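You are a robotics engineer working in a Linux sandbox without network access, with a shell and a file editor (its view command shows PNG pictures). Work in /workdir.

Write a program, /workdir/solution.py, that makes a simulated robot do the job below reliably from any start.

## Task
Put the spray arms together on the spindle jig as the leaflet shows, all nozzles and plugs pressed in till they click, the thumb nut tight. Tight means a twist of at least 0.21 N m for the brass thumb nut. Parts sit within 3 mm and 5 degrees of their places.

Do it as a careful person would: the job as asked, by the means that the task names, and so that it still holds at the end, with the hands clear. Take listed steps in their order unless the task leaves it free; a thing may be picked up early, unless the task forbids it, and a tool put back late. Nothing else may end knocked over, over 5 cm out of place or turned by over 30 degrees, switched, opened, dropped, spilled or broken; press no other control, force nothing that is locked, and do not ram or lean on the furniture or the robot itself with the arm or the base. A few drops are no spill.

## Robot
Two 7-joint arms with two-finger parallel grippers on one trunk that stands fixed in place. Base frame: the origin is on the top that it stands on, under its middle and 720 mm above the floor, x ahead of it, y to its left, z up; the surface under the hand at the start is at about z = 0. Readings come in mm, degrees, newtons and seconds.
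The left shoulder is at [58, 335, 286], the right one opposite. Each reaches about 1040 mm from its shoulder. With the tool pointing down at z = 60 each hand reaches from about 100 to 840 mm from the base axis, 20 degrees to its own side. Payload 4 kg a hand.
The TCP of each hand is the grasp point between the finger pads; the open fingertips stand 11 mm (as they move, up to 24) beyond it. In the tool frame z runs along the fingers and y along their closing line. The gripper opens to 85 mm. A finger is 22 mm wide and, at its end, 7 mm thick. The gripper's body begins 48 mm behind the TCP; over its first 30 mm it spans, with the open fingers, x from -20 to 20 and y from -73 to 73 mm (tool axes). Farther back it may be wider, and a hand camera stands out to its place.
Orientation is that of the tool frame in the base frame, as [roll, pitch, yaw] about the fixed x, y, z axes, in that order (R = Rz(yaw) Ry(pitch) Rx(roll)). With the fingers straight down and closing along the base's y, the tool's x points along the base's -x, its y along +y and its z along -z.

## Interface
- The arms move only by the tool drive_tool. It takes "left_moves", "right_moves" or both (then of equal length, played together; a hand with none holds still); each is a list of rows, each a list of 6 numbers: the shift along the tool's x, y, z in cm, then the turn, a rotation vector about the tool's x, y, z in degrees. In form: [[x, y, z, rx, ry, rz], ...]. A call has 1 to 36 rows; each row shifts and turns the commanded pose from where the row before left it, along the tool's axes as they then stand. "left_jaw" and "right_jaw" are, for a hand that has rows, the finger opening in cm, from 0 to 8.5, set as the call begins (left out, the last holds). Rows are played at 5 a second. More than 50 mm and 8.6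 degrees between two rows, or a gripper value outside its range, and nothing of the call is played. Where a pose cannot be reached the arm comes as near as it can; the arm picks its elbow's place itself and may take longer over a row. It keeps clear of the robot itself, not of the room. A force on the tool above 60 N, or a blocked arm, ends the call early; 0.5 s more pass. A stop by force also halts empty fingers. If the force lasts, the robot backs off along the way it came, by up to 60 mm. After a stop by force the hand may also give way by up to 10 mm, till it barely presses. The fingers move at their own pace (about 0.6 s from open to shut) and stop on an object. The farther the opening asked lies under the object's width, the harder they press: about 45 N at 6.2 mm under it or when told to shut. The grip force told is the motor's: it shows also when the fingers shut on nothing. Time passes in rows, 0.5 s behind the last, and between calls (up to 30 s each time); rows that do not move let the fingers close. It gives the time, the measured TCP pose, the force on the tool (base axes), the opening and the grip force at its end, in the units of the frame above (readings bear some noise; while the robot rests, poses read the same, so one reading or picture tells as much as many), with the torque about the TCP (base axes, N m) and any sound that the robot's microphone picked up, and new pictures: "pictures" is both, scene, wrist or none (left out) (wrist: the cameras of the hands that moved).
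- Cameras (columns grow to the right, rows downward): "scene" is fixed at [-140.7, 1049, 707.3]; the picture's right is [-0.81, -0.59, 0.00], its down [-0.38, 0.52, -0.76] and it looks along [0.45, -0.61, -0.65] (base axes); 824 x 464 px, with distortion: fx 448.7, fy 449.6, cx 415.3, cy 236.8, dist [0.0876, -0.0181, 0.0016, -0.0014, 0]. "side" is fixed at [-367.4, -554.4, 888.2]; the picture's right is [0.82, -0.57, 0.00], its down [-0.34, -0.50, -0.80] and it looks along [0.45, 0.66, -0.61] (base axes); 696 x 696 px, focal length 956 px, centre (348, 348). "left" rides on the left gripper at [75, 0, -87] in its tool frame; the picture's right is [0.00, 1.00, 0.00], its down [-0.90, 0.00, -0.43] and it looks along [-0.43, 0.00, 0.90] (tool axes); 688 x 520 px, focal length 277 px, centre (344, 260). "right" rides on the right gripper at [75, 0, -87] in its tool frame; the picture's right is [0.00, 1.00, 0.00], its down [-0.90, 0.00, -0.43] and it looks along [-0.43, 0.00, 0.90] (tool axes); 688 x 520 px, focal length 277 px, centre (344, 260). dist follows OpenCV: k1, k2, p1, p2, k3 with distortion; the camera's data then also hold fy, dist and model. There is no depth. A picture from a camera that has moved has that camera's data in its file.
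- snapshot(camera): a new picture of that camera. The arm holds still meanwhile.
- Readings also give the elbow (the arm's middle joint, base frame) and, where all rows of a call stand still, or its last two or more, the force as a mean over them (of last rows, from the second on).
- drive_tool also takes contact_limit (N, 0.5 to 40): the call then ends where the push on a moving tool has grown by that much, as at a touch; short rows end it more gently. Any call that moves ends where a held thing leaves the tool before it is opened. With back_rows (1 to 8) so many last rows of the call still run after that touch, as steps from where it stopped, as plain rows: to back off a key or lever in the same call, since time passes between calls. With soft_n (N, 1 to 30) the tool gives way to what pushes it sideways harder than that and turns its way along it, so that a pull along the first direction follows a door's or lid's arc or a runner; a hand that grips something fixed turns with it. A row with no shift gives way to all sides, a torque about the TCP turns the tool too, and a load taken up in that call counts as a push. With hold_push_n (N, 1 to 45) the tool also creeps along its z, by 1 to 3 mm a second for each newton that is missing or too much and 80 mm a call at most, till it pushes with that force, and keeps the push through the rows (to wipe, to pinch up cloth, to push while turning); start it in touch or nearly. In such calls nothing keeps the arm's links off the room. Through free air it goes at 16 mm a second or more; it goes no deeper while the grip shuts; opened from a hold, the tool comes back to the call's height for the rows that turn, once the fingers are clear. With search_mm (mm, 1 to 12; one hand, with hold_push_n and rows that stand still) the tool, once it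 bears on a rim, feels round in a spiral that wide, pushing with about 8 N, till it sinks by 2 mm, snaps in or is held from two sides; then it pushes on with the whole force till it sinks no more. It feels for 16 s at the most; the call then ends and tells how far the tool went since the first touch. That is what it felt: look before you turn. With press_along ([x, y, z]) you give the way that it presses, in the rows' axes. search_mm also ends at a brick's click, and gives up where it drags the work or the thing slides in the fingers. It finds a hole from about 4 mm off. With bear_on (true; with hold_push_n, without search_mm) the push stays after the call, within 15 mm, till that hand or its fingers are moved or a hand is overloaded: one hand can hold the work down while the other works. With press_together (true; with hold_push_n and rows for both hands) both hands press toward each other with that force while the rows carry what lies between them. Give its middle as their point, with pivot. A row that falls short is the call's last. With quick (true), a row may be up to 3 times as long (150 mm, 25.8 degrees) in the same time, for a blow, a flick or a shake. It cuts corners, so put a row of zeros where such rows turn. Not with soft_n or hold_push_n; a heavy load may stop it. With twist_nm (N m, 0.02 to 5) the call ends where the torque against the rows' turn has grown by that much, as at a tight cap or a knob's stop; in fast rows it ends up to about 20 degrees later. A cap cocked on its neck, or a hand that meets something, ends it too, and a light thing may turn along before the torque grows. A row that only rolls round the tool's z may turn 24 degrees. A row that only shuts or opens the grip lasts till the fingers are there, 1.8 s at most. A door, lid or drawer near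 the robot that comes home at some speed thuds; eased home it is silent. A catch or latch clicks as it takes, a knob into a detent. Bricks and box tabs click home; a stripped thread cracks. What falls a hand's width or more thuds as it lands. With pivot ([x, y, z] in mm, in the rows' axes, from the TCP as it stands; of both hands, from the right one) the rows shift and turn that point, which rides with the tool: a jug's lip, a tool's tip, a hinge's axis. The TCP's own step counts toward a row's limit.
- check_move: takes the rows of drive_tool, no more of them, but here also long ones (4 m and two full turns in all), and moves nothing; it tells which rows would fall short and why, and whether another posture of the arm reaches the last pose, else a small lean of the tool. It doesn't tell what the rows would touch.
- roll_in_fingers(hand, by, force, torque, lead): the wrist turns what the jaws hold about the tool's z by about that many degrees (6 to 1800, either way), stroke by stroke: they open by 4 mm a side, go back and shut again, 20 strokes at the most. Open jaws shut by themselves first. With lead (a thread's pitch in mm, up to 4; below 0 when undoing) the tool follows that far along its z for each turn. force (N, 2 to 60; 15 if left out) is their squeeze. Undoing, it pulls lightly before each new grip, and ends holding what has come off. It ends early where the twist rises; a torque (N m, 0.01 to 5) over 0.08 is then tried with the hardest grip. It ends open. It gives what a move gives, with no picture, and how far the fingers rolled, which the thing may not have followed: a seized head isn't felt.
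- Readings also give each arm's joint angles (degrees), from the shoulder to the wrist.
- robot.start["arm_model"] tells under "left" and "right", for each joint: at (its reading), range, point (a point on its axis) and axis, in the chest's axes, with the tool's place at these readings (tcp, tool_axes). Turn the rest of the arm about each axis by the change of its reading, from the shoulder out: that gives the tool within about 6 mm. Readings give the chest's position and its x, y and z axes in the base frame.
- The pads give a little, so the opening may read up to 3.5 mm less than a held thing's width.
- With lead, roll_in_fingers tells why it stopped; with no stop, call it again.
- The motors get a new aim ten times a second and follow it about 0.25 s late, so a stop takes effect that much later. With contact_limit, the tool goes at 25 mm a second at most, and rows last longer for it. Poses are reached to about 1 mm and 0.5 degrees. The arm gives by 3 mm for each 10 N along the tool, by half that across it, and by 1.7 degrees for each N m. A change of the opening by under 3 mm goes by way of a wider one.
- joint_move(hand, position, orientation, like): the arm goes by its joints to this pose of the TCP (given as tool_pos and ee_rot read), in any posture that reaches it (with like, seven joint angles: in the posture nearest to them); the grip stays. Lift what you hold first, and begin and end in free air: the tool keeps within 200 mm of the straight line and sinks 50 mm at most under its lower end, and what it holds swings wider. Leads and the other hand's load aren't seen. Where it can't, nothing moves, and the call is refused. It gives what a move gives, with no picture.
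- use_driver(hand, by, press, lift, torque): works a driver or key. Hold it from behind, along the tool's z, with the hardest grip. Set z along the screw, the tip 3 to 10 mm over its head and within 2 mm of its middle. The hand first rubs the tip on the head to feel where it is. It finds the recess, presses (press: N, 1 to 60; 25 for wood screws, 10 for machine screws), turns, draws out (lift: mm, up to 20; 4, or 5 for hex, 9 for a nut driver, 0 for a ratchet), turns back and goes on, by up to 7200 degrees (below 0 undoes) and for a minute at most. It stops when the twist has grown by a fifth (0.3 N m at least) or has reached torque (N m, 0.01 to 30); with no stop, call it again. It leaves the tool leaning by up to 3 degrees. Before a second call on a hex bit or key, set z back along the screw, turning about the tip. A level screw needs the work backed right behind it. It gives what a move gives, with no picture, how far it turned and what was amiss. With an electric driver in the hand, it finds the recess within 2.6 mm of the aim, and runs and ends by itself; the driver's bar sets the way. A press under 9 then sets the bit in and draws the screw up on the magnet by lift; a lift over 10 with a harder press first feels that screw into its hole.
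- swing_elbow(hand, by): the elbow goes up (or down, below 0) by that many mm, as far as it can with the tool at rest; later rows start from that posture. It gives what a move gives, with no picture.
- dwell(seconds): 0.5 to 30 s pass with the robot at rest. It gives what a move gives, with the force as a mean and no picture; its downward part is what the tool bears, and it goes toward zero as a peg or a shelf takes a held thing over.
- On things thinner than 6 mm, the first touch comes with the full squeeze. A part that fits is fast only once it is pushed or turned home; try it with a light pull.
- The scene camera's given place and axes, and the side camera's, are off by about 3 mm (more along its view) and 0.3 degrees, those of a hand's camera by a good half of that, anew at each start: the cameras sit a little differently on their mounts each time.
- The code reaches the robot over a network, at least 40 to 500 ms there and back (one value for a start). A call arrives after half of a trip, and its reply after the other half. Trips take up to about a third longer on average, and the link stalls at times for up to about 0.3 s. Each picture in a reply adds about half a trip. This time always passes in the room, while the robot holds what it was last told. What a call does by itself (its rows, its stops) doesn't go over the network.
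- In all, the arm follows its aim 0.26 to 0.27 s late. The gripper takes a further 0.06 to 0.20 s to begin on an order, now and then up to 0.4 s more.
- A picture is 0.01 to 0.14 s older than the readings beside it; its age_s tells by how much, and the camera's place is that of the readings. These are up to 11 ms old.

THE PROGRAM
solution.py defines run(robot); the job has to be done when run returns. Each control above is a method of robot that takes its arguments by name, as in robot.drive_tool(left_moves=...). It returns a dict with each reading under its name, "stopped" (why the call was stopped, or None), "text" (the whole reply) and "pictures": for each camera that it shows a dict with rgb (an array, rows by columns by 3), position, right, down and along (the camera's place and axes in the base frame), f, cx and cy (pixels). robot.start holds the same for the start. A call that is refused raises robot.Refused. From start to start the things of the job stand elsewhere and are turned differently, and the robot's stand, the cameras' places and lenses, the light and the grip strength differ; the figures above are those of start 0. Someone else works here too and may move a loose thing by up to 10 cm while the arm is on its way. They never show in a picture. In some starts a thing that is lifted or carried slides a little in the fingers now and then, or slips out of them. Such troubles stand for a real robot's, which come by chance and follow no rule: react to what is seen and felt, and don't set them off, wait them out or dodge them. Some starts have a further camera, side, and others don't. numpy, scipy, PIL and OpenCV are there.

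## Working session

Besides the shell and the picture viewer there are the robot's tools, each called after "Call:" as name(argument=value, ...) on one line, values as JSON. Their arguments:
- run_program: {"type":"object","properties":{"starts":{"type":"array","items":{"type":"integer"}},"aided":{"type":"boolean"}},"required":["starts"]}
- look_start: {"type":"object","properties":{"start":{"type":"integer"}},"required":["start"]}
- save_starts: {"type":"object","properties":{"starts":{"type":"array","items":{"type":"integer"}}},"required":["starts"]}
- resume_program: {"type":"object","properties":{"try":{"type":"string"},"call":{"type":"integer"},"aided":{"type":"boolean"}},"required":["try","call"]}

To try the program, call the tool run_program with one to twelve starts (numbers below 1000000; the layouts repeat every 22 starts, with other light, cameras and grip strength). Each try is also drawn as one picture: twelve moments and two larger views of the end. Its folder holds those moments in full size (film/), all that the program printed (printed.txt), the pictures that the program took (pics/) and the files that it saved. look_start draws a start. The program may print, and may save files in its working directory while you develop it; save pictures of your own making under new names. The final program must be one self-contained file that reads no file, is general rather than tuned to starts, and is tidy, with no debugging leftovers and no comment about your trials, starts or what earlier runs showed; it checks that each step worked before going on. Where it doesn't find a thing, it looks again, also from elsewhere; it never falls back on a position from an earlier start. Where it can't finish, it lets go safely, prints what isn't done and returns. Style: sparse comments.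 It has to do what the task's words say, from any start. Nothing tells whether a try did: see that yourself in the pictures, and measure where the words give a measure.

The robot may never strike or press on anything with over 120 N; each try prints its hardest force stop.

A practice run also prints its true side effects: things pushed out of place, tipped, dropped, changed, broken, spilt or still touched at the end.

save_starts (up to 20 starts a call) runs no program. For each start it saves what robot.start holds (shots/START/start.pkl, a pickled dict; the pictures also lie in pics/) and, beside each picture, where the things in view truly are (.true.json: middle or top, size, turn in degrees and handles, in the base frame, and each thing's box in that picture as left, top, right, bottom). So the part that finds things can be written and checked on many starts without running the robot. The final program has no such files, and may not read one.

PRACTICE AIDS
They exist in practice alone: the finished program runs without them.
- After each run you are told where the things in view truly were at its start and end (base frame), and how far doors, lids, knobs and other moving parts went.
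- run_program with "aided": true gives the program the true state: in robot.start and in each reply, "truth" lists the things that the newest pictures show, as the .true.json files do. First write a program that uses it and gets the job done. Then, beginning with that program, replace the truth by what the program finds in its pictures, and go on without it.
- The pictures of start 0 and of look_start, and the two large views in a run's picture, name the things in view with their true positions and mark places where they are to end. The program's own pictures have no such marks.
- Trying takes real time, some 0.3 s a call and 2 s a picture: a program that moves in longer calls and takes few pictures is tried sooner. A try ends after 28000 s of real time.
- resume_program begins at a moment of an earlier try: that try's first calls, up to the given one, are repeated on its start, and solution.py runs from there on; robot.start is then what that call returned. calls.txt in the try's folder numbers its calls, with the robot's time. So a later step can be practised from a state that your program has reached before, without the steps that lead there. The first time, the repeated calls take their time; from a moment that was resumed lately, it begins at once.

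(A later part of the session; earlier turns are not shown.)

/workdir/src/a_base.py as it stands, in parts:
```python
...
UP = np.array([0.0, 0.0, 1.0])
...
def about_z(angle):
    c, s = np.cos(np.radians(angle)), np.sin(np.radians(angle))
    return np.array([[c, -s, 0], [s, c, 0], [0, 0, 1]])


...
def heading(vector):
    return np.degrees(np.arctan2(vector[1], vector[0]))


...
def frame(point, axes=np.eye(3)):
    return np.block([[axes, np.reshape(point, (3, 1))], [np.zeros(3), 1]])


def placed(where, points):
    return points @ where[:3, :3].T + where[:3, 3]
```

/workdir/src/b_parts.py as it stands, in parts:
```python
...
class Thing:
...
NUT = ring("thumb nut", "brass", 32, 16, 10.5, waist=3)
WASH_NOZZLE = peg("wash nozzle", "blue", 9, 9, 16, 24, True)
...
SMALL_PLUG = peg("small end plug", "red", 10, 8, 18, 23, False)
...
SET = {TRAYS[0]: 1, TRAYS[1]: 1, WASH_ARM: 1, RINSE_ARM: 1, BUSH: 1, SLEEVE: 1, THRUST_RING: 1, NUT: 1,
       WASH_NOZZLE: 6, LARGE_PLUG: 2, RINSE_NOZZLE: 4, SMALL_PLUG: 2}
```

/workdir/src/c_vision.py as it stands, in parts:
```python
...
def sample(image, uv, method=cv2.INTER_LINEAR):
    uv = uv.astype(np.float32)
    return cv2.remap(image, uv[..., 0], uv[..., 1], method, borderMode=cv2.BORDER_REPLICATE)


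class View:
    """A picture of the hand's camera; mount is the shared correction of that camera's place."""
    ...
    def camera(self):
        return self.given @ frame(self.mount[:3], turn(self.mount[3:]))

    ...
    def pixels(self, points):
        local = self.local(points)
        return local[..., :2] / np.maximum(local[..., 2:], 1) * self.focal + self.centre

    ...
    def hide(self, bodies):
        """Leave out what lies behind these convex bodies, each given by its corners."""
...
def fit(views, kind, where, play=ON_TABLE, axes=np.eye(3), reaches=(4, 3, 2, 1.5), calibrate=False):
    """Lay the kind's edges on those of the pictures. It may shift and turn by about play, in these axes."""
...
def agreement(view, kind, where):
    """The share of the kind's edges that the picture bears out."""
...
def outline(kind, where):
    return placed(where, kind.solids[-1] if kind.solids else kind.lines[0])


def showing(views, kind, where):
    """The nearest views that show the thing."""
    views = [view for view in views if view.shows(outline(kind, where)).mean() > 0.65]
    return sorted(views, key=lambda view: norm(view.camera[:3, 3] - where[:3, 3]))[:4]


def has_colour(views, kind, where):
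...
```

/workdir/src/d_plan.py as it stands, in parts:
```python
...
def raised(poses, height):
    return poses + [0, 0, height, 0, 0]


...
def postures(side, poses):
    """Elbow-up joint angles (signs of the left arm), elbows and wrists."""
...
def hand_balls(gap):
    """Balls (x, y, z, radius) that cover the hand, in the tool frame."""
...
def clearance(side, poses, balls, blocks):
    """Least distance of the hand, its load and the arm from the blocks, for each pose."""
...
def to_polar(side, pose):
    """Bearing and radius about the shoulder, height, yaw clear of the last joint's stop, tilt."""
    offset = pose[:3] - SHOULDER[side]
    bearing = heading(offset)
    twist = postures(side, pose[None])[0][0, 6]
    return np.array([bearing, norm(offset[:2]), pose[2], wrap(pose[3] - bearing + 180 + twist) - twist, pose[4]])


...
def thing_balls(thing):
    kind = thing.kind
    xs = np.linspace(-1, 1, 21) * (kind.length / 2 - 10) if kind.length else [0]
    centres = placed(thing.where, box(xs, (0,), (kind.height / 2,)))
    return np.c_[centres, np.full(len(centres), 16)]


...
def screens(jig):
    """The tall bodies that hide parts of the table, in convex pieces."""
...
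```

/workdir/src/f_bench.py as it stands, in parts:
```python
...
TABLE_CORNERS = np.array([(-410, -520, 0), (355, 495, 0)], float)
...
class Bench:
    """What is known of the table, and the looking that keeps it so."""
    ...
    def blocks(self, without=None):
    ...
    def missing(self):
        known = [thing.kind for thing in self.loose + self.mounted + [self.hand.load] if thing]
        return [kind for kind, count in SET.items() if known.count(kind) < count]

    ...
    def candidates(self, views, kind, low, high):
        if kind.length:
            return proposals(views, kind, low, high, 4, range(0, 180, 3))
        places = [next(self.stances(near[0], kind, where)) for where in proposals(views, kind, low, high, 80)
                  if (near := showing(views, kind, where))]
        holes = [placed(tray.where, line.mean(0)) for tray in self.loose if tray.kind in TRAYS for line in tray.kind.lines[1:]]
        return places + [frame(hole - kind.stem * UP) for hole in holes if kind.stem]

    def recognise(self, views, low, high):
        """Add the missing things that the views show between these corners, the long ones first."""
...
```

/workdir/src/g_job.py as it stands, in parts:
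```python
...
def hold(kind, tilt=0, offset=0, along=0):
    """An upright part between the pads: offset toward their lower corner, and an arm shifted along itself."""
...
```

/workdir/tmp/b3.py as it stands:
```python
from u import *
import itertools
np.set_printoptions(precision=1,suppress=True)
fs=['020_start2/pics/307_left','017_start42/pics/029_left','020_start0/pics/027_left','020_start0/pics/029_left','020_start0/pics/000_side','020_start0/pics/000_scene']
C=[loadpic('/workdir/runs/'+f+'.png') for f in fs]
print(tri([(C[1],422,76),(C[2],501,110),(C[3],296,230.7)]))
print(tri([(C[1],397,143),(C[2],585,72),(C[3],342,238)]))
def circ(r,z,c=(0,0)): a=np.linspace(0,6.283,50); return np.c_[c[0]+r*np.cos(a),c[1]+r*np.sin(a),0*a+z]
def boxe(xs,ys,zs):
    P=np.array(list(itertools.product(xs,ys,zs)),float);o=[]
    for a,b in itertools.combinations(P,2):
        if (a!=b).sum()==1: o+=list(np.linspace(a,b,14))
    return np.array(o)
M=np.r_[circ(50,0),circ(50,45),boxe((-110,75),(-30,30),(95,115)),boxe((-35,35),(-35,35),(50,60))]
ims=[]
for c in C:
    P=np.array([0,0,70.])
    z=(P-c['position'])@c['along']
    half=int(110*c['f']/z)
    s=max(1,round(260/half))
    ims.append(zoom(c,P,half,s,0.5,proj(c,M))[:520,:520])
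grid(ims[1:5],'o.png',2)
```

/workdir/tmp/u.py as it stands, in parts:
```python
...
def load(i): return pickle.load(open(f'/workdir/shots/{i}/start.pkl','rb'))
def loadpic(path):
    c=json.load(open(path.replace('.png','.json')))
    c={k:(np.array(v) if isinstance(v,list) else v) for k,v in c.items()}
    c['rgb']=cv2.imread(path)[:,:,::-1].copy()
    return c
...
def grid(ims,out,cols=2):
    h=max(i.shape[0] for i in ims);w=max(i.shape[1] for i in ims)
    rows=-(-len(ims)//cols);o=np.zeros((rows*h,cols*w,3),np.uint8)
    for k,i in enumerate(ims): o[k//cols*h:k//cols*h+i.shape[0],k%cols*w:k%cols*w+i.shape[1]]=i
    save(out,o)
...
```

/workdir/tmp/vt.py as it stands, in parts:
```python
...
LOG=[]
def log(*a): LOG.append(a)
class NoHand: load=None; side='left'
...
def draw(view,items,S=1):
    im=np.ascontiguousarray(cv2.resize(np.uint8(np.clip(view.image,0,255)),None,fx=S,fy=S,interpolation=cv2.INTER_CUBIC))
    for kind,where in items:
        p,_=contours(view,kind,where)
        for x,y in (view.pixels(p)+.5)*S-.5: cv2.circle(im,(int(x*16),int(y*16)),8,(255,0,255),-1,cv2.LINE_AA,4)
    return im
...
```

View /workdir/tmp/o.png

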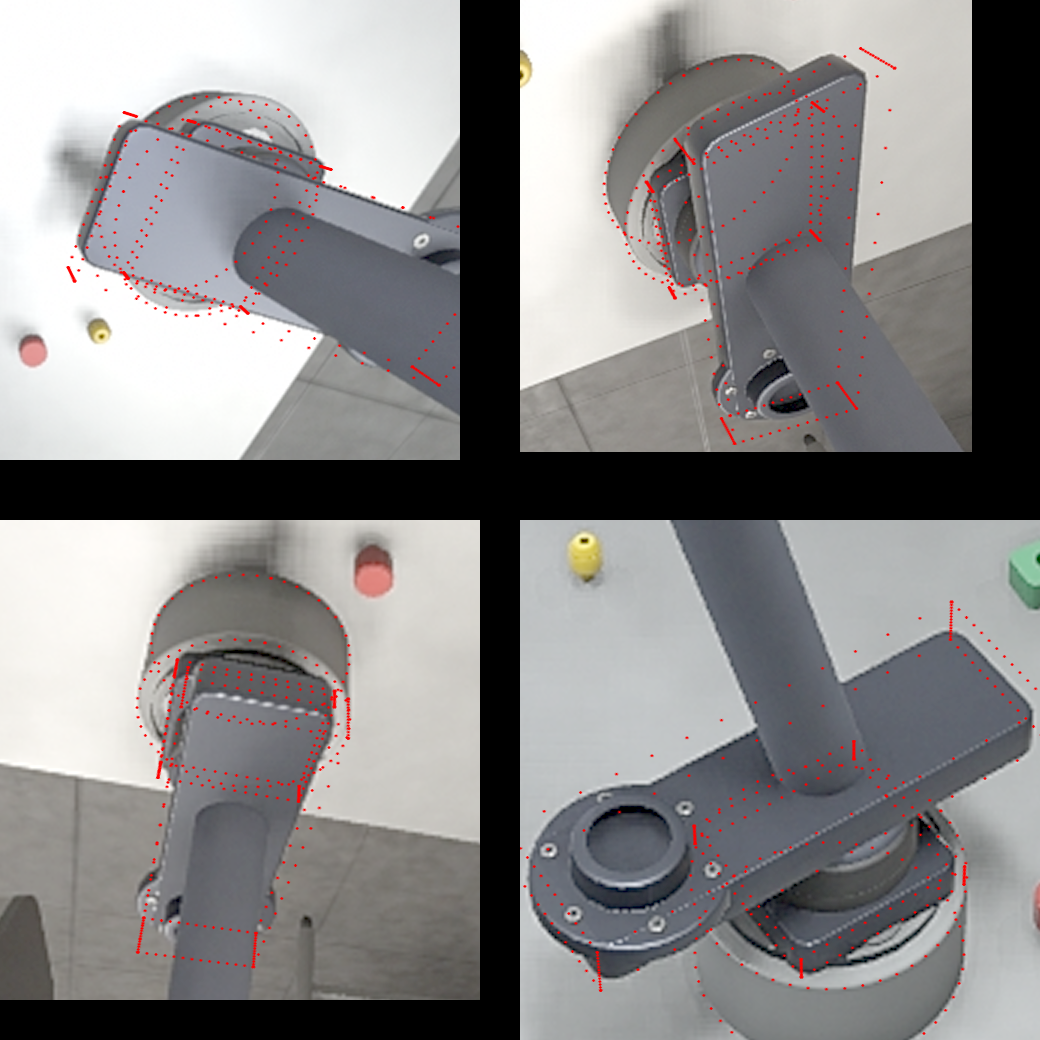

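```bash
cd /workdir/tmp && sed -i 's/print(tri(\[(C\[1\],422,76)/print(tri([(C[1],397,143)/; s/print(tri(\[(C\[1\],397,143),(C\[2\],585/print(tri([(C[1],422,76),(C[2],585/' b3.py && sed -i 's/^M=.*/M=np.r_[circ(50,0),circ(50,45),boxe((-110,76),(-28,28),(88,106)),boxe((-35,35),(-35,35),(50,60))]/' b3.py && python b3.py
```

```text
[ 73.9  24.  104.5]
[ 73.7 -26.8 104.7]
```

View /workdir/tmp/o.png

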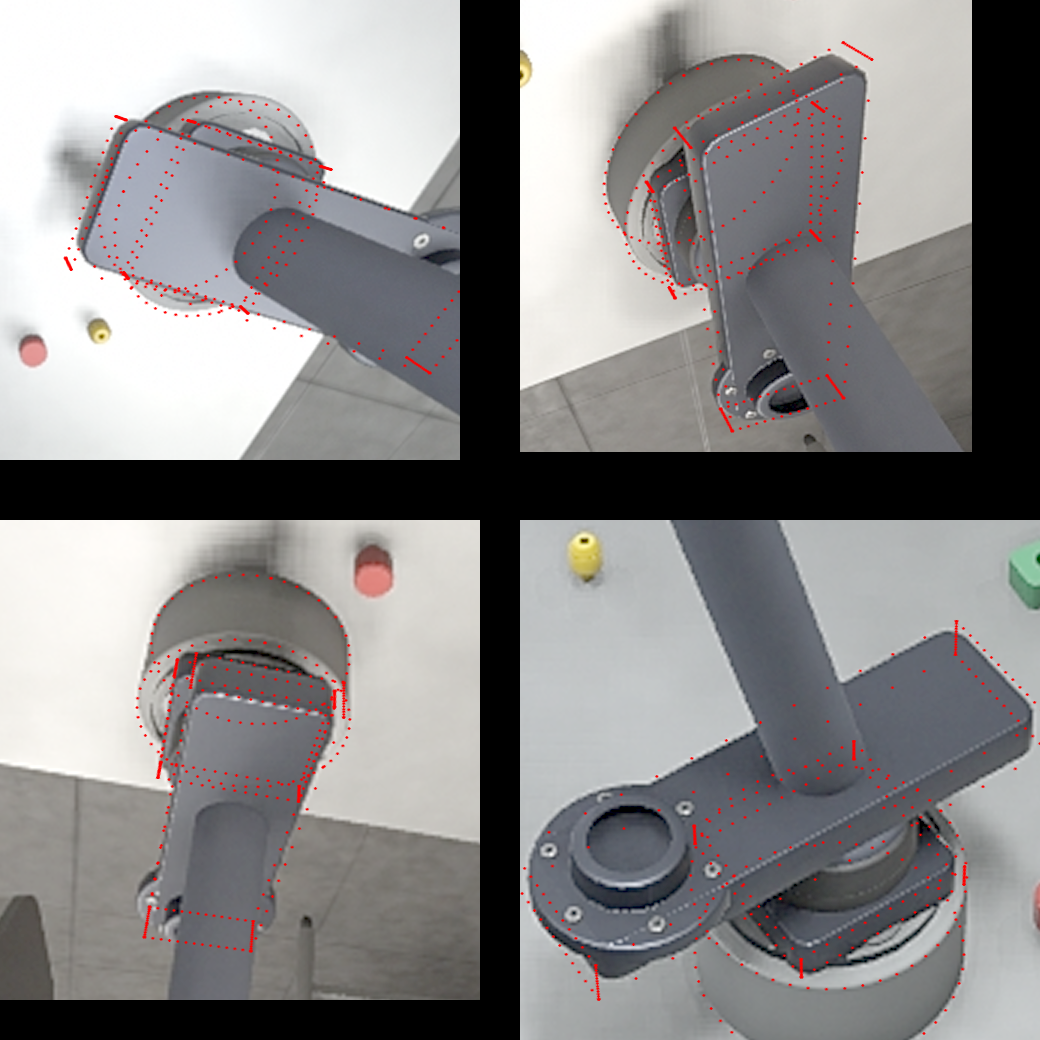

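```bash
cd /workdir/tmp && cat r3.py; grep -h "^jig" ../runs/020_start*/log.txt; grep -n "TROUBLE" -B6 ../runs/020_start1/log.txt | cut -c1-220 | tail -60
```

```text
from vt import *
L={}
for s in STARTS:
    jig,vs=survey(s)
    b=Bench(NoHand());b.jig=jig;LOG.clear();t0=time.time()
    b.recognise(vs,*placed(jig,TABLE_CORNERS)[:,:2])
    bad=[]
    for t in truth(s):
        d=min([norm(x.middle-t['centre']) for x in b.loose if x.kind.name==t['name']]+[99])
        if d>2: bad.append((t['name'],t['centre'],round(d,1)))
    print(s,round(time.time()-t0),'missing',[k.name for k in b.missing()],'bad',bad)
    print('    low',[(a[1],float(a[3])) for a in LOG if a[0]=='found' and a[3]<.62],'spare',[a[1:] for a in LOG if 'spare' in a[0]])
    L[s]=(jig,[(x.kind.name,x.kind.length,x.where) for x in b.loose])
pickle.dump(L,open('layouts.pkl','wb'))
jig [294.84 320.04] 0.11666030937264407 [-0.17  1.32  0.97 -0.11 -0.05 -0.02] [0.83 0.79 0.82 0.83]
jig [345.16 269.76] 0.023224118592177115 [ 0.42  0.42 -2.14 -0.04 -0.02 -0.07] [0.72 0.72 0.67 0.77]
jig [345.02 369.86] -0.0770358044890962 [-0.99  0.52 -3.17  0.17 -0.13  0.  ] [0.82 0.81 0.78 0.84]
jig [345.04 370.36] -0.170792236743694 [ 0.71  1.94  3.19 -0.17 -0.17  0.09] [0.85 0.83 0.8  0.82]
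jig [294.96 320.3 ] -0.006561856665487472 [ 0.92  1.53  4.39  0.1  -0.06 -0.04] [0.86 0.84 0.85 0.83]
jig [345.19 369.27] 0.11668461990574833 [ 1.1   0.76  2.05 -0.09 -0.03 -0.11] [0.8  0.76 0.72 0.79]
jig [345.59 370.14] -0.033790701858158446 [ 0.71 -0.71 -2.78 -0.11  0.16 -0.09] [0.82 0.79 0.74 0.8 ]
jig [345.17 269.83] -0.11262729379504266 [ 0.43 -0.52 -3.44  0.04 -0.29  0.13] [0.79 0.73 0.69 0.78]
jig [344.99 270.16] -0.011136314597789715 [-0.31 -1.45 -2.05  0.09 -0.08  0.25] [0.81 0.8  0.71 0.79]
jig [345.3  269.96] 0.019289706352987573 [ 0.5  -2.    0.9  -0.04  0.08 -0.04] [0.79 0.82 0.77 0.82]
jig [344.85 269.36] -0.08971281887341276 [ 0.55 -1.89 -2.81  0.22 -0.14  0.13] [0.83 0.79 0.77 0.82]
jig [295.66 269.65] -0.10548977526538779 [-1.35 -2.01  2.22  0.12 -0.25  0.27] [0.82 0.82 0.78 0.84]
265-   confirm large end plug [-0.85  0.9 ] [0.58 0.72 0.15 0.56]
266-  288.7 drive moves=4 t_jaw=8.5 -> [ 187.3  219.6  229.1 -224.7   24.9] F [ 0.7  0.8 -0.8] gap 85.1 J3 -19  
267-  look
268-  291.0 drive moves=8 t_jaw=8.5 -> [ 183.6  273.3  194.2 -164.8   25.2] F [ 0.5  0.1 -0.7] gap 85.1 J3 0  
269-  look
270-found large end plug [143.6 263.   -0. ] 0.84 1
271:TROUBLE the large end plug was not where it had been seen
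--
276-   confirm large end plug [0.35 0.93] [0.59 0.71 0.15 0.63]
277-  296.3 drive moves=6 t_jaw=8.5 -> [ 195.1  233.3  229.3 -209.9   24.6] F [-0.7  1.1  0.1] gap 85.3 J3 -14  
278-  look
279-  298.3 drive moves=6 t_jaw=8.5 -> [ 153.5  225.4  193.8 -255.2   25.5] F [-0.2  0.  -0.4] gap 85.3 J3 -28  
280-  look
281-found large end plug [143.9 263.5  -0. ] 0.84 1
282:TROUBLE the large end plug was not where it had been seen
--
527-  530.1 drive moves=5 limit=4 -> [ 104.3  -29.3   38.6 -192.2   46. ] F [ 0.3  0.  -0.3] gap 29.7 J3 -12  
528-  531.1 drive moves=2 limit=4 -> [ 104.5  -28.2   35.  -192.2   45.5] F [-0.3  0.2 -0.2] gap 29.7 J3 -12  
529-  532.3 drive moves=2 t_jaw=0.6 -> [ 104.4  -28.2   35.  -192.2   45.5] F [-0.3  0.5  0.2] gap 17.9 J3 -12  
530-   held [0.03 0.17 0.26]
531-  533.7 drive moves=4 -> [ 105.   -27.1   80.5 -192.7   46.4] F [ 1.   0.3 -0.3] gap 17.9 J3 -12  
532-put small end plug [465.1  270.24  85.  ] room 6.1 [454.26 263.91 119.89  30.27  46.  ]
533:TROUBLE there is no clear way for the hand
534-  537.0 drive moves=2 -> [ 104.7  -27.8  104.5 -192.7   46.4] F [0.6 0.3 1. ] gap 17.9 J3 -12  
535-put small end plug [105.3  -70.34   0.  ] room 7.0 [116.17 -64.06  34.89 210.    46.  ]
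536:TROUBLE there is no clear way for the hand
537-  540.1 drive moves=2 -> [ 104.9  -27.5  129.7 -192.5   46.2] F [0.  0.7 0. ] gap 17.9 J3 -13  
538-put small end plug [105.3  -70.34   0.  ] room 7.0 [116.17 -64.06  34.89 210.    46.  ]
539:TROUBLE there is no clear way for the hand
```

```bash
cd /workdir/tmp && cat > r4.py <<'E'
from vt import *
import re
L={s%22:v for s,v in pickle.load(open('layouts.pkl','rb')).items()}
def run_views(folder,first=1,last=13):
    line=[l for l in open(folder+'/log.txt') if l.startswith('jig')][0]
    v=[float(x) for x in re.findall(r'-?\d+\.?\d*(?:e-?\d+)?',line)]
    jig=frame((v[0],v[1],0),about_z(v[2]));mount=np.array(v[3:9])
    vs=[]
    for f in sorted(glob.glob(folder+'/pics/*_left.png'))[1:][first:last]:
        w=View(loadpic(f),85,mount);w.hide(screens(jig));vs.append(w)
    return jig,mount,vs
if __name__=='__main__':
  for s in (0,1,2,3,4,5,6,7,9,11):
    jig,mount,vs=run_views(f'/workdir/runs/020_start{s}')
    b=Bench(NoHand());b.jig=jig;LOG.clear();t0=time.time()
    b.recognise(vs,*placed(jig,TABLE_CORNERS)[:,:2])
    print(s,round(time.time()-t0),'missing',[k.name for k in b.missing()],flush=True)
    L[s]=(jig,[(x.kind.name,x.kind.length,x.where) for x in b.loose])
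  pickle.dump(L,open('layouts22.pkl','wb'))
E
python r4.py
```

```text
0 21 missing ['thumb nut']
1 20 missing []
2 19 missing []
3 20 missing []
4 20 missing ['thumb nut']
5 20 missing []
6 19 missing []
7 20 missing []
9 20 missing []
11 20 missing []
```

```bash
cd /workdir/tmp && grep -h "nut" ../runs/020_start0/log.txt ../runs/020_start4/log.txt | cut -c1-160; cat > r5.py <<'E'
from r4 import *
for s,p in ((0,None),(4,None)):
    jig,mount,vs=run_views(f'/workdir/runs/020_start{s}')
    b=Bench(NoHand());b.jig=jig
    lo,hi=placed(jig,TABLE_CORNERS)[:,:2]
    res=[]
    for w in b.candidates(vs,NUT,lo,hi):
        near=showing(vs,NUT,w)
        w2=fit(near,NUT,w,reaches=(3,3,2,1.5))
        res.append((np.mean([agreement(v,NUT,w2) for v in near]),w2[:2,3].round(),has_colour(near,NUT,w),len(near),w2))
    res.sort(key=lambda r:-r[0])
    for r in res[:5]:
        near=showing(vs,NUT,r[4]);cols=[]
        for v in near:
            uv=v.pixels(outline(NUT,r[4]));sp=np.concatenate([uv.mean(0)+s*(uv-uv.mean(0)) for s in (.55,.7,.85)])
            on=np.median(sample(v.image,sp[None])[0],0)**2/255+1
            cols.append((on.round(),round(heading((2*on[0]-on[1]-on[2],1.73*(on[1]-on[2]))))))
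        print(s,round(r[0],2),r[1:4],cols)
E
python r5.py
```

```text
found thumb nut [444.5 -83.6   0. ] 0.68 1
plan thumb nut [444.46 -83.64   0.  ] room 7.0 [444.46 -83.64  27.71 176.97   0.  ] stance 1
   confirm thumb nut [-0.41  0.39] [0.63 0.63]
   confirm thumb nut [-0.68  0.01] [0.66 0.66]
TROUBLE the thumb nut slipped out of the fingers
found thumb nut [ 472.8 -127.6   -0. ] 0.63 1
plan thumb nut [ 472.79 -127.56   -0.  ] room 7.0 [ 472.79 -127.56   27.71  262.94    0.  ] stance 1
   confirm thumb nut [ 0.18 -0.42] [0.46 0.46]
   confirm thumb nut [-0.3   0.07] [0.4  0.41]
put thumb nut [345.17 269.83 110.7 ] room 7.0 [345.6  269.07 139.   299.89   0.  ]
   load thumb nut [ 3.28 -0.29 -5.77] perp -0.7 -11.7 [0.34 0.41]
   inspect thumb nut [ 0.14 -0.12  2.76] 0.3
   inspect thumb nut [-0.04 -0.11 -6.23] 0.56
0 0.83 (array([341., -59.]), np.False_, 2) [(array([243., 243., 175.], dtype=float32), 60), (array([241., 240., 163.], dtype=float32), 59)]
0 0.64 (array([ 183., -142.]), np.False_, 2) [(array([176., 168., 147.], dtype=float32), 45), (array([170., 164., 145.], dtype=float32), 45)]
0 0.55 (array([539., 583.]), np.False_, 4) [(array([175., 175., 175.], dtype=float32), -124), (array([181., 180., 179.], dtype=float32), 42), (array([171., 170., 168.], dtype=float32), 37), (array([132., 130., 127.], dtype=float32), 41)]
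0 0.51 (array([295., 320.]), np.False_, 4) [(array([203., 205., 210.], dtype=float32), -138), (array([169., 169., 172.], dtype=float32), -118), (array([247., 252., 267.], dtype=float32), -135), (array([82., 84., 85.], dtype=float32), -153)]
0 0.46 (array([612., 638.]), np.False_, 3) [(array([30., 30., 30.], dtype=float32), -136), (array([30., 29., 30.], dtype=float32), -117), (array([26., 27., 27.], dtype=float32), -161)]
4 0.64 (array([444., -83.]), np.False_, 2) [(array([207., 170.,  81.], dtype=float32), 43), (array([256., 248., 263.], dtype=float32), -90)]
4 0.56 (array([345., 270.]), np.False_, 4) [(array([203., 202., 209.], dtype=float32), -109), (array([163., 162., 164.], dtype=float32), -82), (array([262., 249., 256.], dtype=float32), -36), (array([74., 75., 77.], dtype=float32), -149)]
4 0.47 (array([435., 574.]), np.False_, 4) [(array([178., 175., 173.], dtype=float32), 21), (array([205., 202., 201.], dtype=float32), 4), (array([189., 186., 182.], dtype=float32), 30), (array([180., 177., 173.], dtype=float32), 33)]
4 0.45 (array([ 478., -226.]), np.False_, 1) [(array([59., 58., 57.], dtype=float32), 36)]
4 0.44 (array([522., 293.]), np.False_, 1) [(array([152., 149., 147.], dtype=float32), 27), (array([156., 152., 149.], dtype=float32), 27)]
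```

```bash
cd /workdir/tmp && cat > c1.py <<'E'
import glob,re,numpy as np,collections
D=collections.defaultdict(list)
for f in glob.glob('/workdir/runs/020_*/log.txt'):
    for l in open(f):
        m=re.match(r'\s+(confirm|beside) ([a-z ]+) \[(.*?)\] \[(.*?)\]',l)
        if m:
            sh=np.hypot(*map(float,m[3].split()));v=list(map(float,m[4].split()))
            D[m[1],m[2]].append((sh,v[0],max(v)-v[0]))
            if sh>2 or v[0]<.5 or max(v)-v[0]>.04: print(f[14:25],l.strip())
for k,v in sorted(D.items()):
    v=np.array(v);print(k,len(v),'shift',np.percentile(v[:,0],[50,95]).round(1),'score',np.percentile(v[:,1],[5,50]).round(2))
E
python c1.py | cut -c1-130
```

```text
020_start9/ confirm bearing bush [-0.34  0.39] [0.56 0.63]
020_start9/ beside thumb nut [-0.6   1.01] [0 0]
020_start9/ beside thrust ring [-2.93  0.75] [0.78 0.78]
020_start9/ confirm small end plug [-0.88  0.63] [0.63 0.71]
020_start11 confirm wash nozzle [-1.33 -0.51] [0 0]
020_start11 confirm wash nozzle [-2.22 -0.37] [0.84 0.84]
020_start11 confirm small end plug [-0.05 -0.59] [0.62 0.7 ]
020_start11 confirm small end plug [-1.59  0.72] [0.65 0.71]
020_start5/ beside large end plug [ 0.47 -0.23] [0.41 0.44 0.05 0.39]
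020_start5/ beside large end plug [ 0.35 -0.39] [0.39 0.44 0.04 0.46]
020_start5/ beside large end plug [-0.81 -0.45] [0.66 0.73 0.2  0.7 ]
020_start5/ beside large end plug [-0.69  0.14] [0.78 0.78 0.18 0.83]
020_start5/ confirm large end plug [-0.13 -0.17] [0.84 0.84 0.18 0.89]
020_start5/ confirm small end plug [ 1.35 -0.05] [0.55 0.62]
020_start5/ beside thumb nut [2.14 2.15] [0.64 0.64]
020_start5/ beside thumb nut [2.45 2.54] [0.6 0.6]
020_start4/ beside wash nozzle [-1.22 -0.09] [0.47 0.47]
020_start4/ beside wash nozzle [-1.23 -0.6 ] [0.44 0.45]
020_start4/ confirm wash nozzle [0.29 0.59] [0.65 0.7 ]
020_start4/ beside large end plug [-1.41  1.54] [0.79 0.79 0.15 0.72]
020_start4/ beside large end plug [-1.67  1.11] [0.64 0.69 0.16 0.63]
020_start4/ confirm large end plug [0.   0.15] [0.73 0.8  0.16 0.76]
020_start4/ confirm small end plug [-0.5   0.82] [0.59 0.65]
020_start4/ confirm small end plug [ 0.06 -0.16] [0.62 0.66]
020_start4/ beside thrust ring [-0.53 -0.93] [0.64 0.71]
020_start4/ confirm thrust ring [ 0.28 -1.12] [0.69 0.75]
020_start4/ confirm thumb nut [ 0.18 -0.42] [0.46 0.46]
020_start4/ confirm thumb nut [-0.3   0.07] [0.4  0.41]
020_start34 confirm wash nozzle [0. 0.] [0 0]
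020_start34 confirm small end plug [-0.04 -0.03] [0.63 0.69]
020_start34 confirm small end plug [ 0.9  -0.04] [0.55 0.63]
020_start3/ confirm bearing bush [-1.13 -0.51] [0.01 0.02]
020_start3/ beside small end plug [-1.29 -0.64] [0.53 0.63]
020_start3/ confirm small end plug [ 0.33 -0.28] [0.62 0.66]
020_start3/ confirm thumb nut [-2.08  1.88] [0.72 0.72]
020_start21 confirm small end plug [-0.94  0.99] [0.71 0.75]
020_start7/ confirm wash nozzle [0.41 0.35] [0 0]
020_start7/ confirm wash nozzle [0.33 0.38] [0 0]
020_start7/ confirm wash nozzle [0.8  0.41] [0 0]
020_start7/ confirm wash nozzle [0.75 0.06] [0 0]
020_start7/ confirm wash nozzle [0.86 0.08] [0 0]
020_start7/ confirm wash nozzle [0.7  0.03] [0 0]
020_start7/ confirm wash nozzle [0.69 0.09] [0 0]
020_start7/ confirm wash nozzle [0.56 0.56] [0 0]
020_start1/ beside large end plug [-0.19  0.06] [0.63 0.63 0.17 0.67]
020_start1/ beside small end plug [-0.98  0.9 ] [0.44 0.44]
020_start1/ confirm large end plug [-0.85  0.9 ] [0.58 0.72 0.15 0.56]
020_start1/ beside small end plug [-0.79  0.93] [0.46 0.46]
020_start1/ confirm large end plug [0.35 0.93] [0.59 0.71 0.15 0.63]
020_start1/ beside small end plug [-1.11  0.41] [0.47 0.49]
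020_start1/ beside small end plug [0.81 0.13] [0.46 0.46]
020_start1/ confirm large end plug [-0.01  0.13] [0.7  0.77 0.16 0.74]
020_start1/ confirm spacer sleeve [-0.35 -0.5 ] [0.72 0.77 0.76 0.47]
020_start1/ beside thumb nut [0.11 0.04] [0.47 0.48]
020_start1/ confirm small end plug [-0.91  0.66] [0.53 0.58]
020_start2/ confirm spacer sleeve [-1.75 -0.2 ] [0 0 0 0]
020_start0/ beside spacer sleeve [-1.09 -0.07] [0.47 0.48 0.47 0.15]
020_start6/ beside large end plug [-0.68  0.4 ] [0.49 0.49 0.06 0.49]
('beside', 'large end plug') 27 shift [0.5 1.7] score [0.43 0.73]
('beside', 'rinse nozzle') 22 shift [0.4 0.8] score [0.66 0.78]
('beside', 'small end plug') 25 shift [1.  1.4] score [0.46 0.72]
('beside', 'spacer sleeve') 13 shift [1.  1.3] score [0.49 0.72]
('beside', 'thrust ring') 17 shift [1.  1.7] score [0.61 0.72]
('beside', 'thumb nut') 14 shift [0.7 3.2] score [0.31 0.7 ]
('beside', 'wash nozzle') 49 shift [0.5 1.4] score [0.62 0.8 ]
('confirm', 'bearing bush') 25 shift [0.6 1.8] score [0.52 0.62]
('confirm', 'large end plug') 46 shift [0.4 1. ] score [0.6  0.88]
('confirm', 'rinse arm') 24 shift [0.3 0.7] score [0.79 0.87]
('confirm', 'rinse nozzle') 90 shift [0.3 0.9] score [0.62 0.8 ]
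('confirm', 'small end plug') 45 shift [0.6 1.4] score [0.54 0.68]
('confirm', 'spacer sleeve') 26 shift [0.4 1.5] score [0.62 0.78]
('confirm', 'thrust ring') 20 shift [0.6 1.5] score [0.64 0.72]
('confirm', 'thumb nut') 22 shift [0.8 1.9] score [0.47 0.68]
('confirm', 'wash arm') 24 shift [0.3 1. ] score [0.71 0.85]
('confirm', 'wash nozzle') 154 shift [0.3 1. ] score [0.   0.85]
```

```bash
cd /workdir/tmp && grep -n "confirm wash nozzle.*\[0 0\]" -B3 ../runs/020_start7/log.txt | head -5 | cut -c1-200; cat > c2.py <<'E'
from r4 import *
fs=sorted(glob.glob('/workdir/runs/020_start7/pics/*_left.png'))
jig,mount,_=run_views('/workdir/runs/020_start7',0,0)
ims=[]
for f in fs[-3:-2]+fs[-6:-5]:
    v=View(loadpic(f),27,mount);v.hide(screens(jig))
    w=frame((170,270,0))
    im=draw(v,[(WASH_NOZZLE,w)]);im[v.sight<200]//=2
    print(f,v.camera[:3,3],v.pixels(w[:3,3]+12*UP))
    ims.append(im)
grid(ims,'o.png',2)
E
python c2.py
```

```text
126-plan wash nozzle [170.17 269.52  -0.  ] room 7.0 [174.57 269.31  37.47 177.33  30.  ] stance 1
127-  160.7 drive moves=10 t_jaw=2.7 -> [ 174.8  269.    84.9 -182.7   30.3] F [0.3 0.3 0.3] gap 27.6 J3 -10  
128-  look
129:   confirm wash nozzle [0.41 0.35] [0 0]
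--
/workdir/runs/020_start7/pics/147_left.png [286.49 268.15 121.33] [340.44 218.14]
/workdir/runs/020_start7/pics/139_left.png [285.47 267.48 118.93] [343.3  219.47]
```

View /workdir/tmp/o.png

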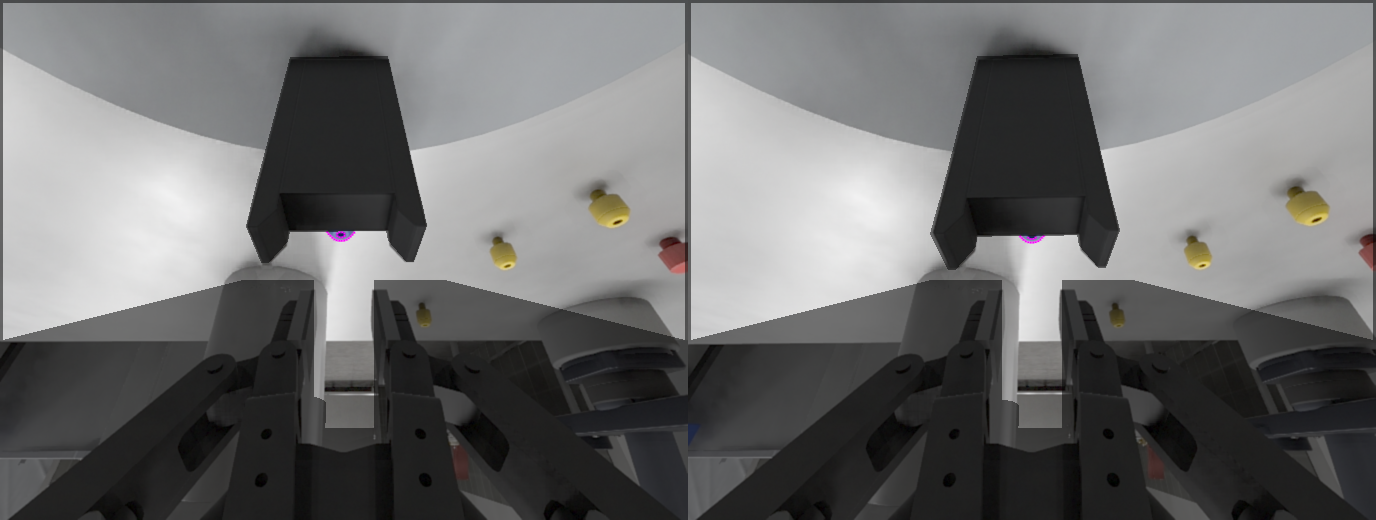

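```bash
cd /workdir/tmp && cat > p3.py <<'E'
from vt import *
L=pickle.load(open('layouts22.pkl','rb'))
K={(k.name,k.length):k for k in SET}
jig,ts=L[1]
b=Bench(NoHand());b.jig=jig;b.loose=[Thing(K[n,l],w) for n,l,w in ts if n in('tray','thumb nut','thrust ring')]
a=np.array([105.,-27.1,80.5,-192.7,46.4]);g=np.array([454.26,263.91,119.89+24,30.27,46.])
balls=np.r_[hand_balls(18),thing_balls(hold(SMALL_PLUG,46,6))]
print(clearance('left',np.array([a,g]),balls,b.blocks()),postures('left',np.array([a,g]))[0])
print(clearance('left',np.array([a,g]),hand_balls(18),b.blocks()))
for h in (0,20,40,80): print(h,clearance('left',raised(a,h)[None],balls,b.blocks()))
print(to_polar('left',a),to_polar('left',g))
E
python p3.py
```

```text
[ 0.14 17.76] [[ 57.03  49.21   0.    98.95 -32.19  71.79 -22.84]
 [ 41.44  26.54   0.   138.45  93.19  43.16  21.07]]
[ 2.3 31.2]
0 [0.14]
20 [0.14]
40 [0.14]
80 [4.97]
[-82.82 359.92  80.5   70.12  46.4 ] [  -9.52  399.76  143.89 -140.21   46.  ]
```

```bash
cd /workdir/tmp
cat > c3.py <<'E'
import glob,re,numpy as np,collections
np.set_printoptions(precision=2,suppress=True,linewidth=200)
import sys
D=collections.defaultdict(list);S=collections.defaultdict(list);A=[];H=collections.Counter()
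for f in sorted(glob.glob(f'/workdir/runs/{sys.argv[1]}_*/log.txt')):
    r=[]
    for l in open(f):
        m=re.match(r'\s+inspect ([a-z ]+) \[(.*?)\] (\S+)',l)
        if m: D[m[1]].append(list(map(float,m[2].split()))+[float(m[3])]);S[m[1]].append(seated)
        m=re.match(r'\s+seated \[(.*?)\]',l)
        if m: seated=list(map(float,m[1].split()))
        m=re.match(r'\s+arm \[(.*?)\] (\S+) (\S+)',l)
        if m: A.append([float(m[2]),float(m[3])])
        m=re.search(r"'heard': (.*?)[,}]",l)
        if m: H[m[1]]+=1
        m=re.search(r"'fingers rolled': (.*?)[,}]",l)
        if m: r.append(m[1])
    print(f[14:26],r)
for k,v in D.items():
    v=np.array(v);s=np.array(S[k]);print(k,len(v),'z',np.percentile(v[:,2],[0,5,50,95,100]),'like',np.percentile(v[:,3],[0,5,50]),'seated z',np.percentile(s[:,2],[0,5,50,95,100]),'xy',np.hypot(s[:,0],s[:,1]).max().round(1))
print(np.percentile(A,[0,5,50,95,100],axis=0).T,H)
E
python c3.py 020; tail -12 ../runs/020_start4/log.txt | cut -c1-250
```

```text
020_start0/l []
020_start1/l ['1030.0', '740.0', '373.0', '1.0']
020_start11/ ['1030.0', '740.0', '373.0', '0.0']
020_start2/l ['1030.0', '740.0', '398.0', '239.0', '480.0', '21.0']
020_start21/ ['960.0', '820.0', '372.0', '1.0']
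020_start3/l ['1030.0', '740.0', '394.0', '1.0']
020_start34/ ['1030.0', '740.0', '397.0', '0.0']
020_start4/l ['1030.0', '740.0', '900.0', '900.0', '890.0', '720.0']
020_start5/l ['1030.0', '740.0', '398.0', '1.0']
020_start6/l ['1030.0', '740.0', '397.0', '1.0']
020_start7/l []
020_start9/l ['1030.0', '750.0', '373.0', '1.0']
bearing bush 12 z [-1.5  -1.43 -0.91  0.03  0.24] like [0.48 0.49 0.61] seated z [-1.94 -0.99  0.03  0.15  0.2 ] xy 1.9
wash arm 12 z [-0.63 -0.61  0.15  0.39  0.4 ] like [0.64 0.67 0.73] seated z [-0.64 -0.48  0.08  0.44  0.63] xy 1.5
wash nozzle 67 z [-2.35 -2.15 -0.89  0.28  1.11] like [0.53 0.7  0.86] seated z [-2.89 -2.67 -1.48 -0.22  0.  ] xy 1.7
large end plug 22 z [-2.95 -2.89 -0.98 -0.31 -0.22] like [0.52 0.66 0.81] seated z [-2.8  -2.78 -1.25 -0.41 -0.4 ] xy 1.6
spacer sleeve 11 z [-3.24 -2.93 -0.82  0.19  0.7 ] like [0.65 0.66 0.74] seated z [-3.  -1.6  0.   0.1  0.1] xy 2.2
rinse arm 11 z [-1.21 -1.06 -0.59 -0.35 -0.32] like [0.75 0.76 0.84] seated z [-0.36 -0.35  0.    0.72  0.93] xy 1.1
rinse nozzle 44 z [-2.9  -2.55 -1.25  0.13  0.45] like [0.5  0.59 0.71] seated z [-2.6  -2.3  -1.49 -0.95 -0.8 ] xy 1.5
small end plug 21 z [-3.58 -3.42 -1.81 -0.9   1.69] like [0.44 0.44 0.63] seated z [-2.68 -2.5  -1.59 -0.97 -0.31] xy 3.7
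thrust ring 10 z [-1.62 -1.49 -0.59  0.38  0.4 ] like [0.61 0.61 0.71] seated z [-0.8  -0.76 -0.06  0.15  0.2 ] xy 1.3
thumb nut 20 z [-6.23 -1.31 -0.3   1.23  2.76] like [0.3  0.55 0.63] seated z [-4.3  -4.3   0.24  0.7   0.7 ] xy 4.2
[[-0.94 -0.44 -0.05  0.4   0.55]
 [ 0.02  0.22  0.56  0.77  0.85]] Counter({"'snap'": 154, "'thud'": 1})
  672.0 drive moves=4 -> [ 344.2  270.4  149.6 -109.8    0. ] F [ 0.7 -0.4  0.6] gap 44.1 J3 26  
  673.4 drive moves=3 limit=5 -> [ 345.6  269.8  137.8 -110.3   -0.3] F [0.4 0.  0.3] gap 44.1 J3 25  
  738.5 roll_ by=1200 force=20 orque=0.3 lead=1.5 -> [345.1 270.6 138.4 -60.9   0.1] F [ 0.2 -0.2 -0.2] gap 31.6 J3 -80  {'fingers rolled': 1030.0, 'strokes': 6}
  797.8 roll_ by=1200 force=20 orque=0.3 lead=1.5 -> [344.8 270.5 138.4 -81.1   0.1] F [ 0.5  0.2 -0.2] gap 29.7 J3 -100  {'fingers rolled': 740.0, 'strokes': 5}
  869.1 roll_ by=1200 force=20 orque=0.3 lead=1.5 -> [345.1 270.8 138.9 -81.6   0.7] F [-1.  -0.7 -0.2] gap 29.7 J3 -102  {'fingers rolled': 900.0, 'strokes': 6}
  940.5 roll_ by=1200 force=20 orque=0.3 lead=1.5 -> [345.9 270.5 139.8 -82.3   0.4] F [-0.7 -0.5  0.6] gap 29.7 J3 -103  {'fingers rolled': 900.0, 'strokes': 6}
  1011.3 roll_ by=1200 force=20 orque=0.3 lead=1.5 -> [345.4 270.9 141.9 -72.9  -0.2] F [ 0.3 -0.3 -0.4] gap 29.7 J3 -93  {'fingers rolled': 890.0, 'strokes': 6}
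  1073.2 roll_ by=1200 force=20 orque=0.3 lead=1.5 -> [345.8 270.4 142.2 -73.2  -0.3] F [-0.3  0.2  0.1] gap 30.4 J3 -94  {'fingers rolled': 720.0, 'strokes': 5}
  1074.3 drive moves=2 -> [346.5 272.4 182.  -73.2  -0.1] F [-0.1  0.8 -0.2] gap 30.4 J3 -102  
  look
   inspect thumb nut [-0.04 -0.11 -6.23] 0.56
  1075.9 drive moves=3 -> [346.  270.3 241.8 -73.3  -0.1] F [ 0.3 -0.4  0.3] gap 30.4 J3 -112  
```

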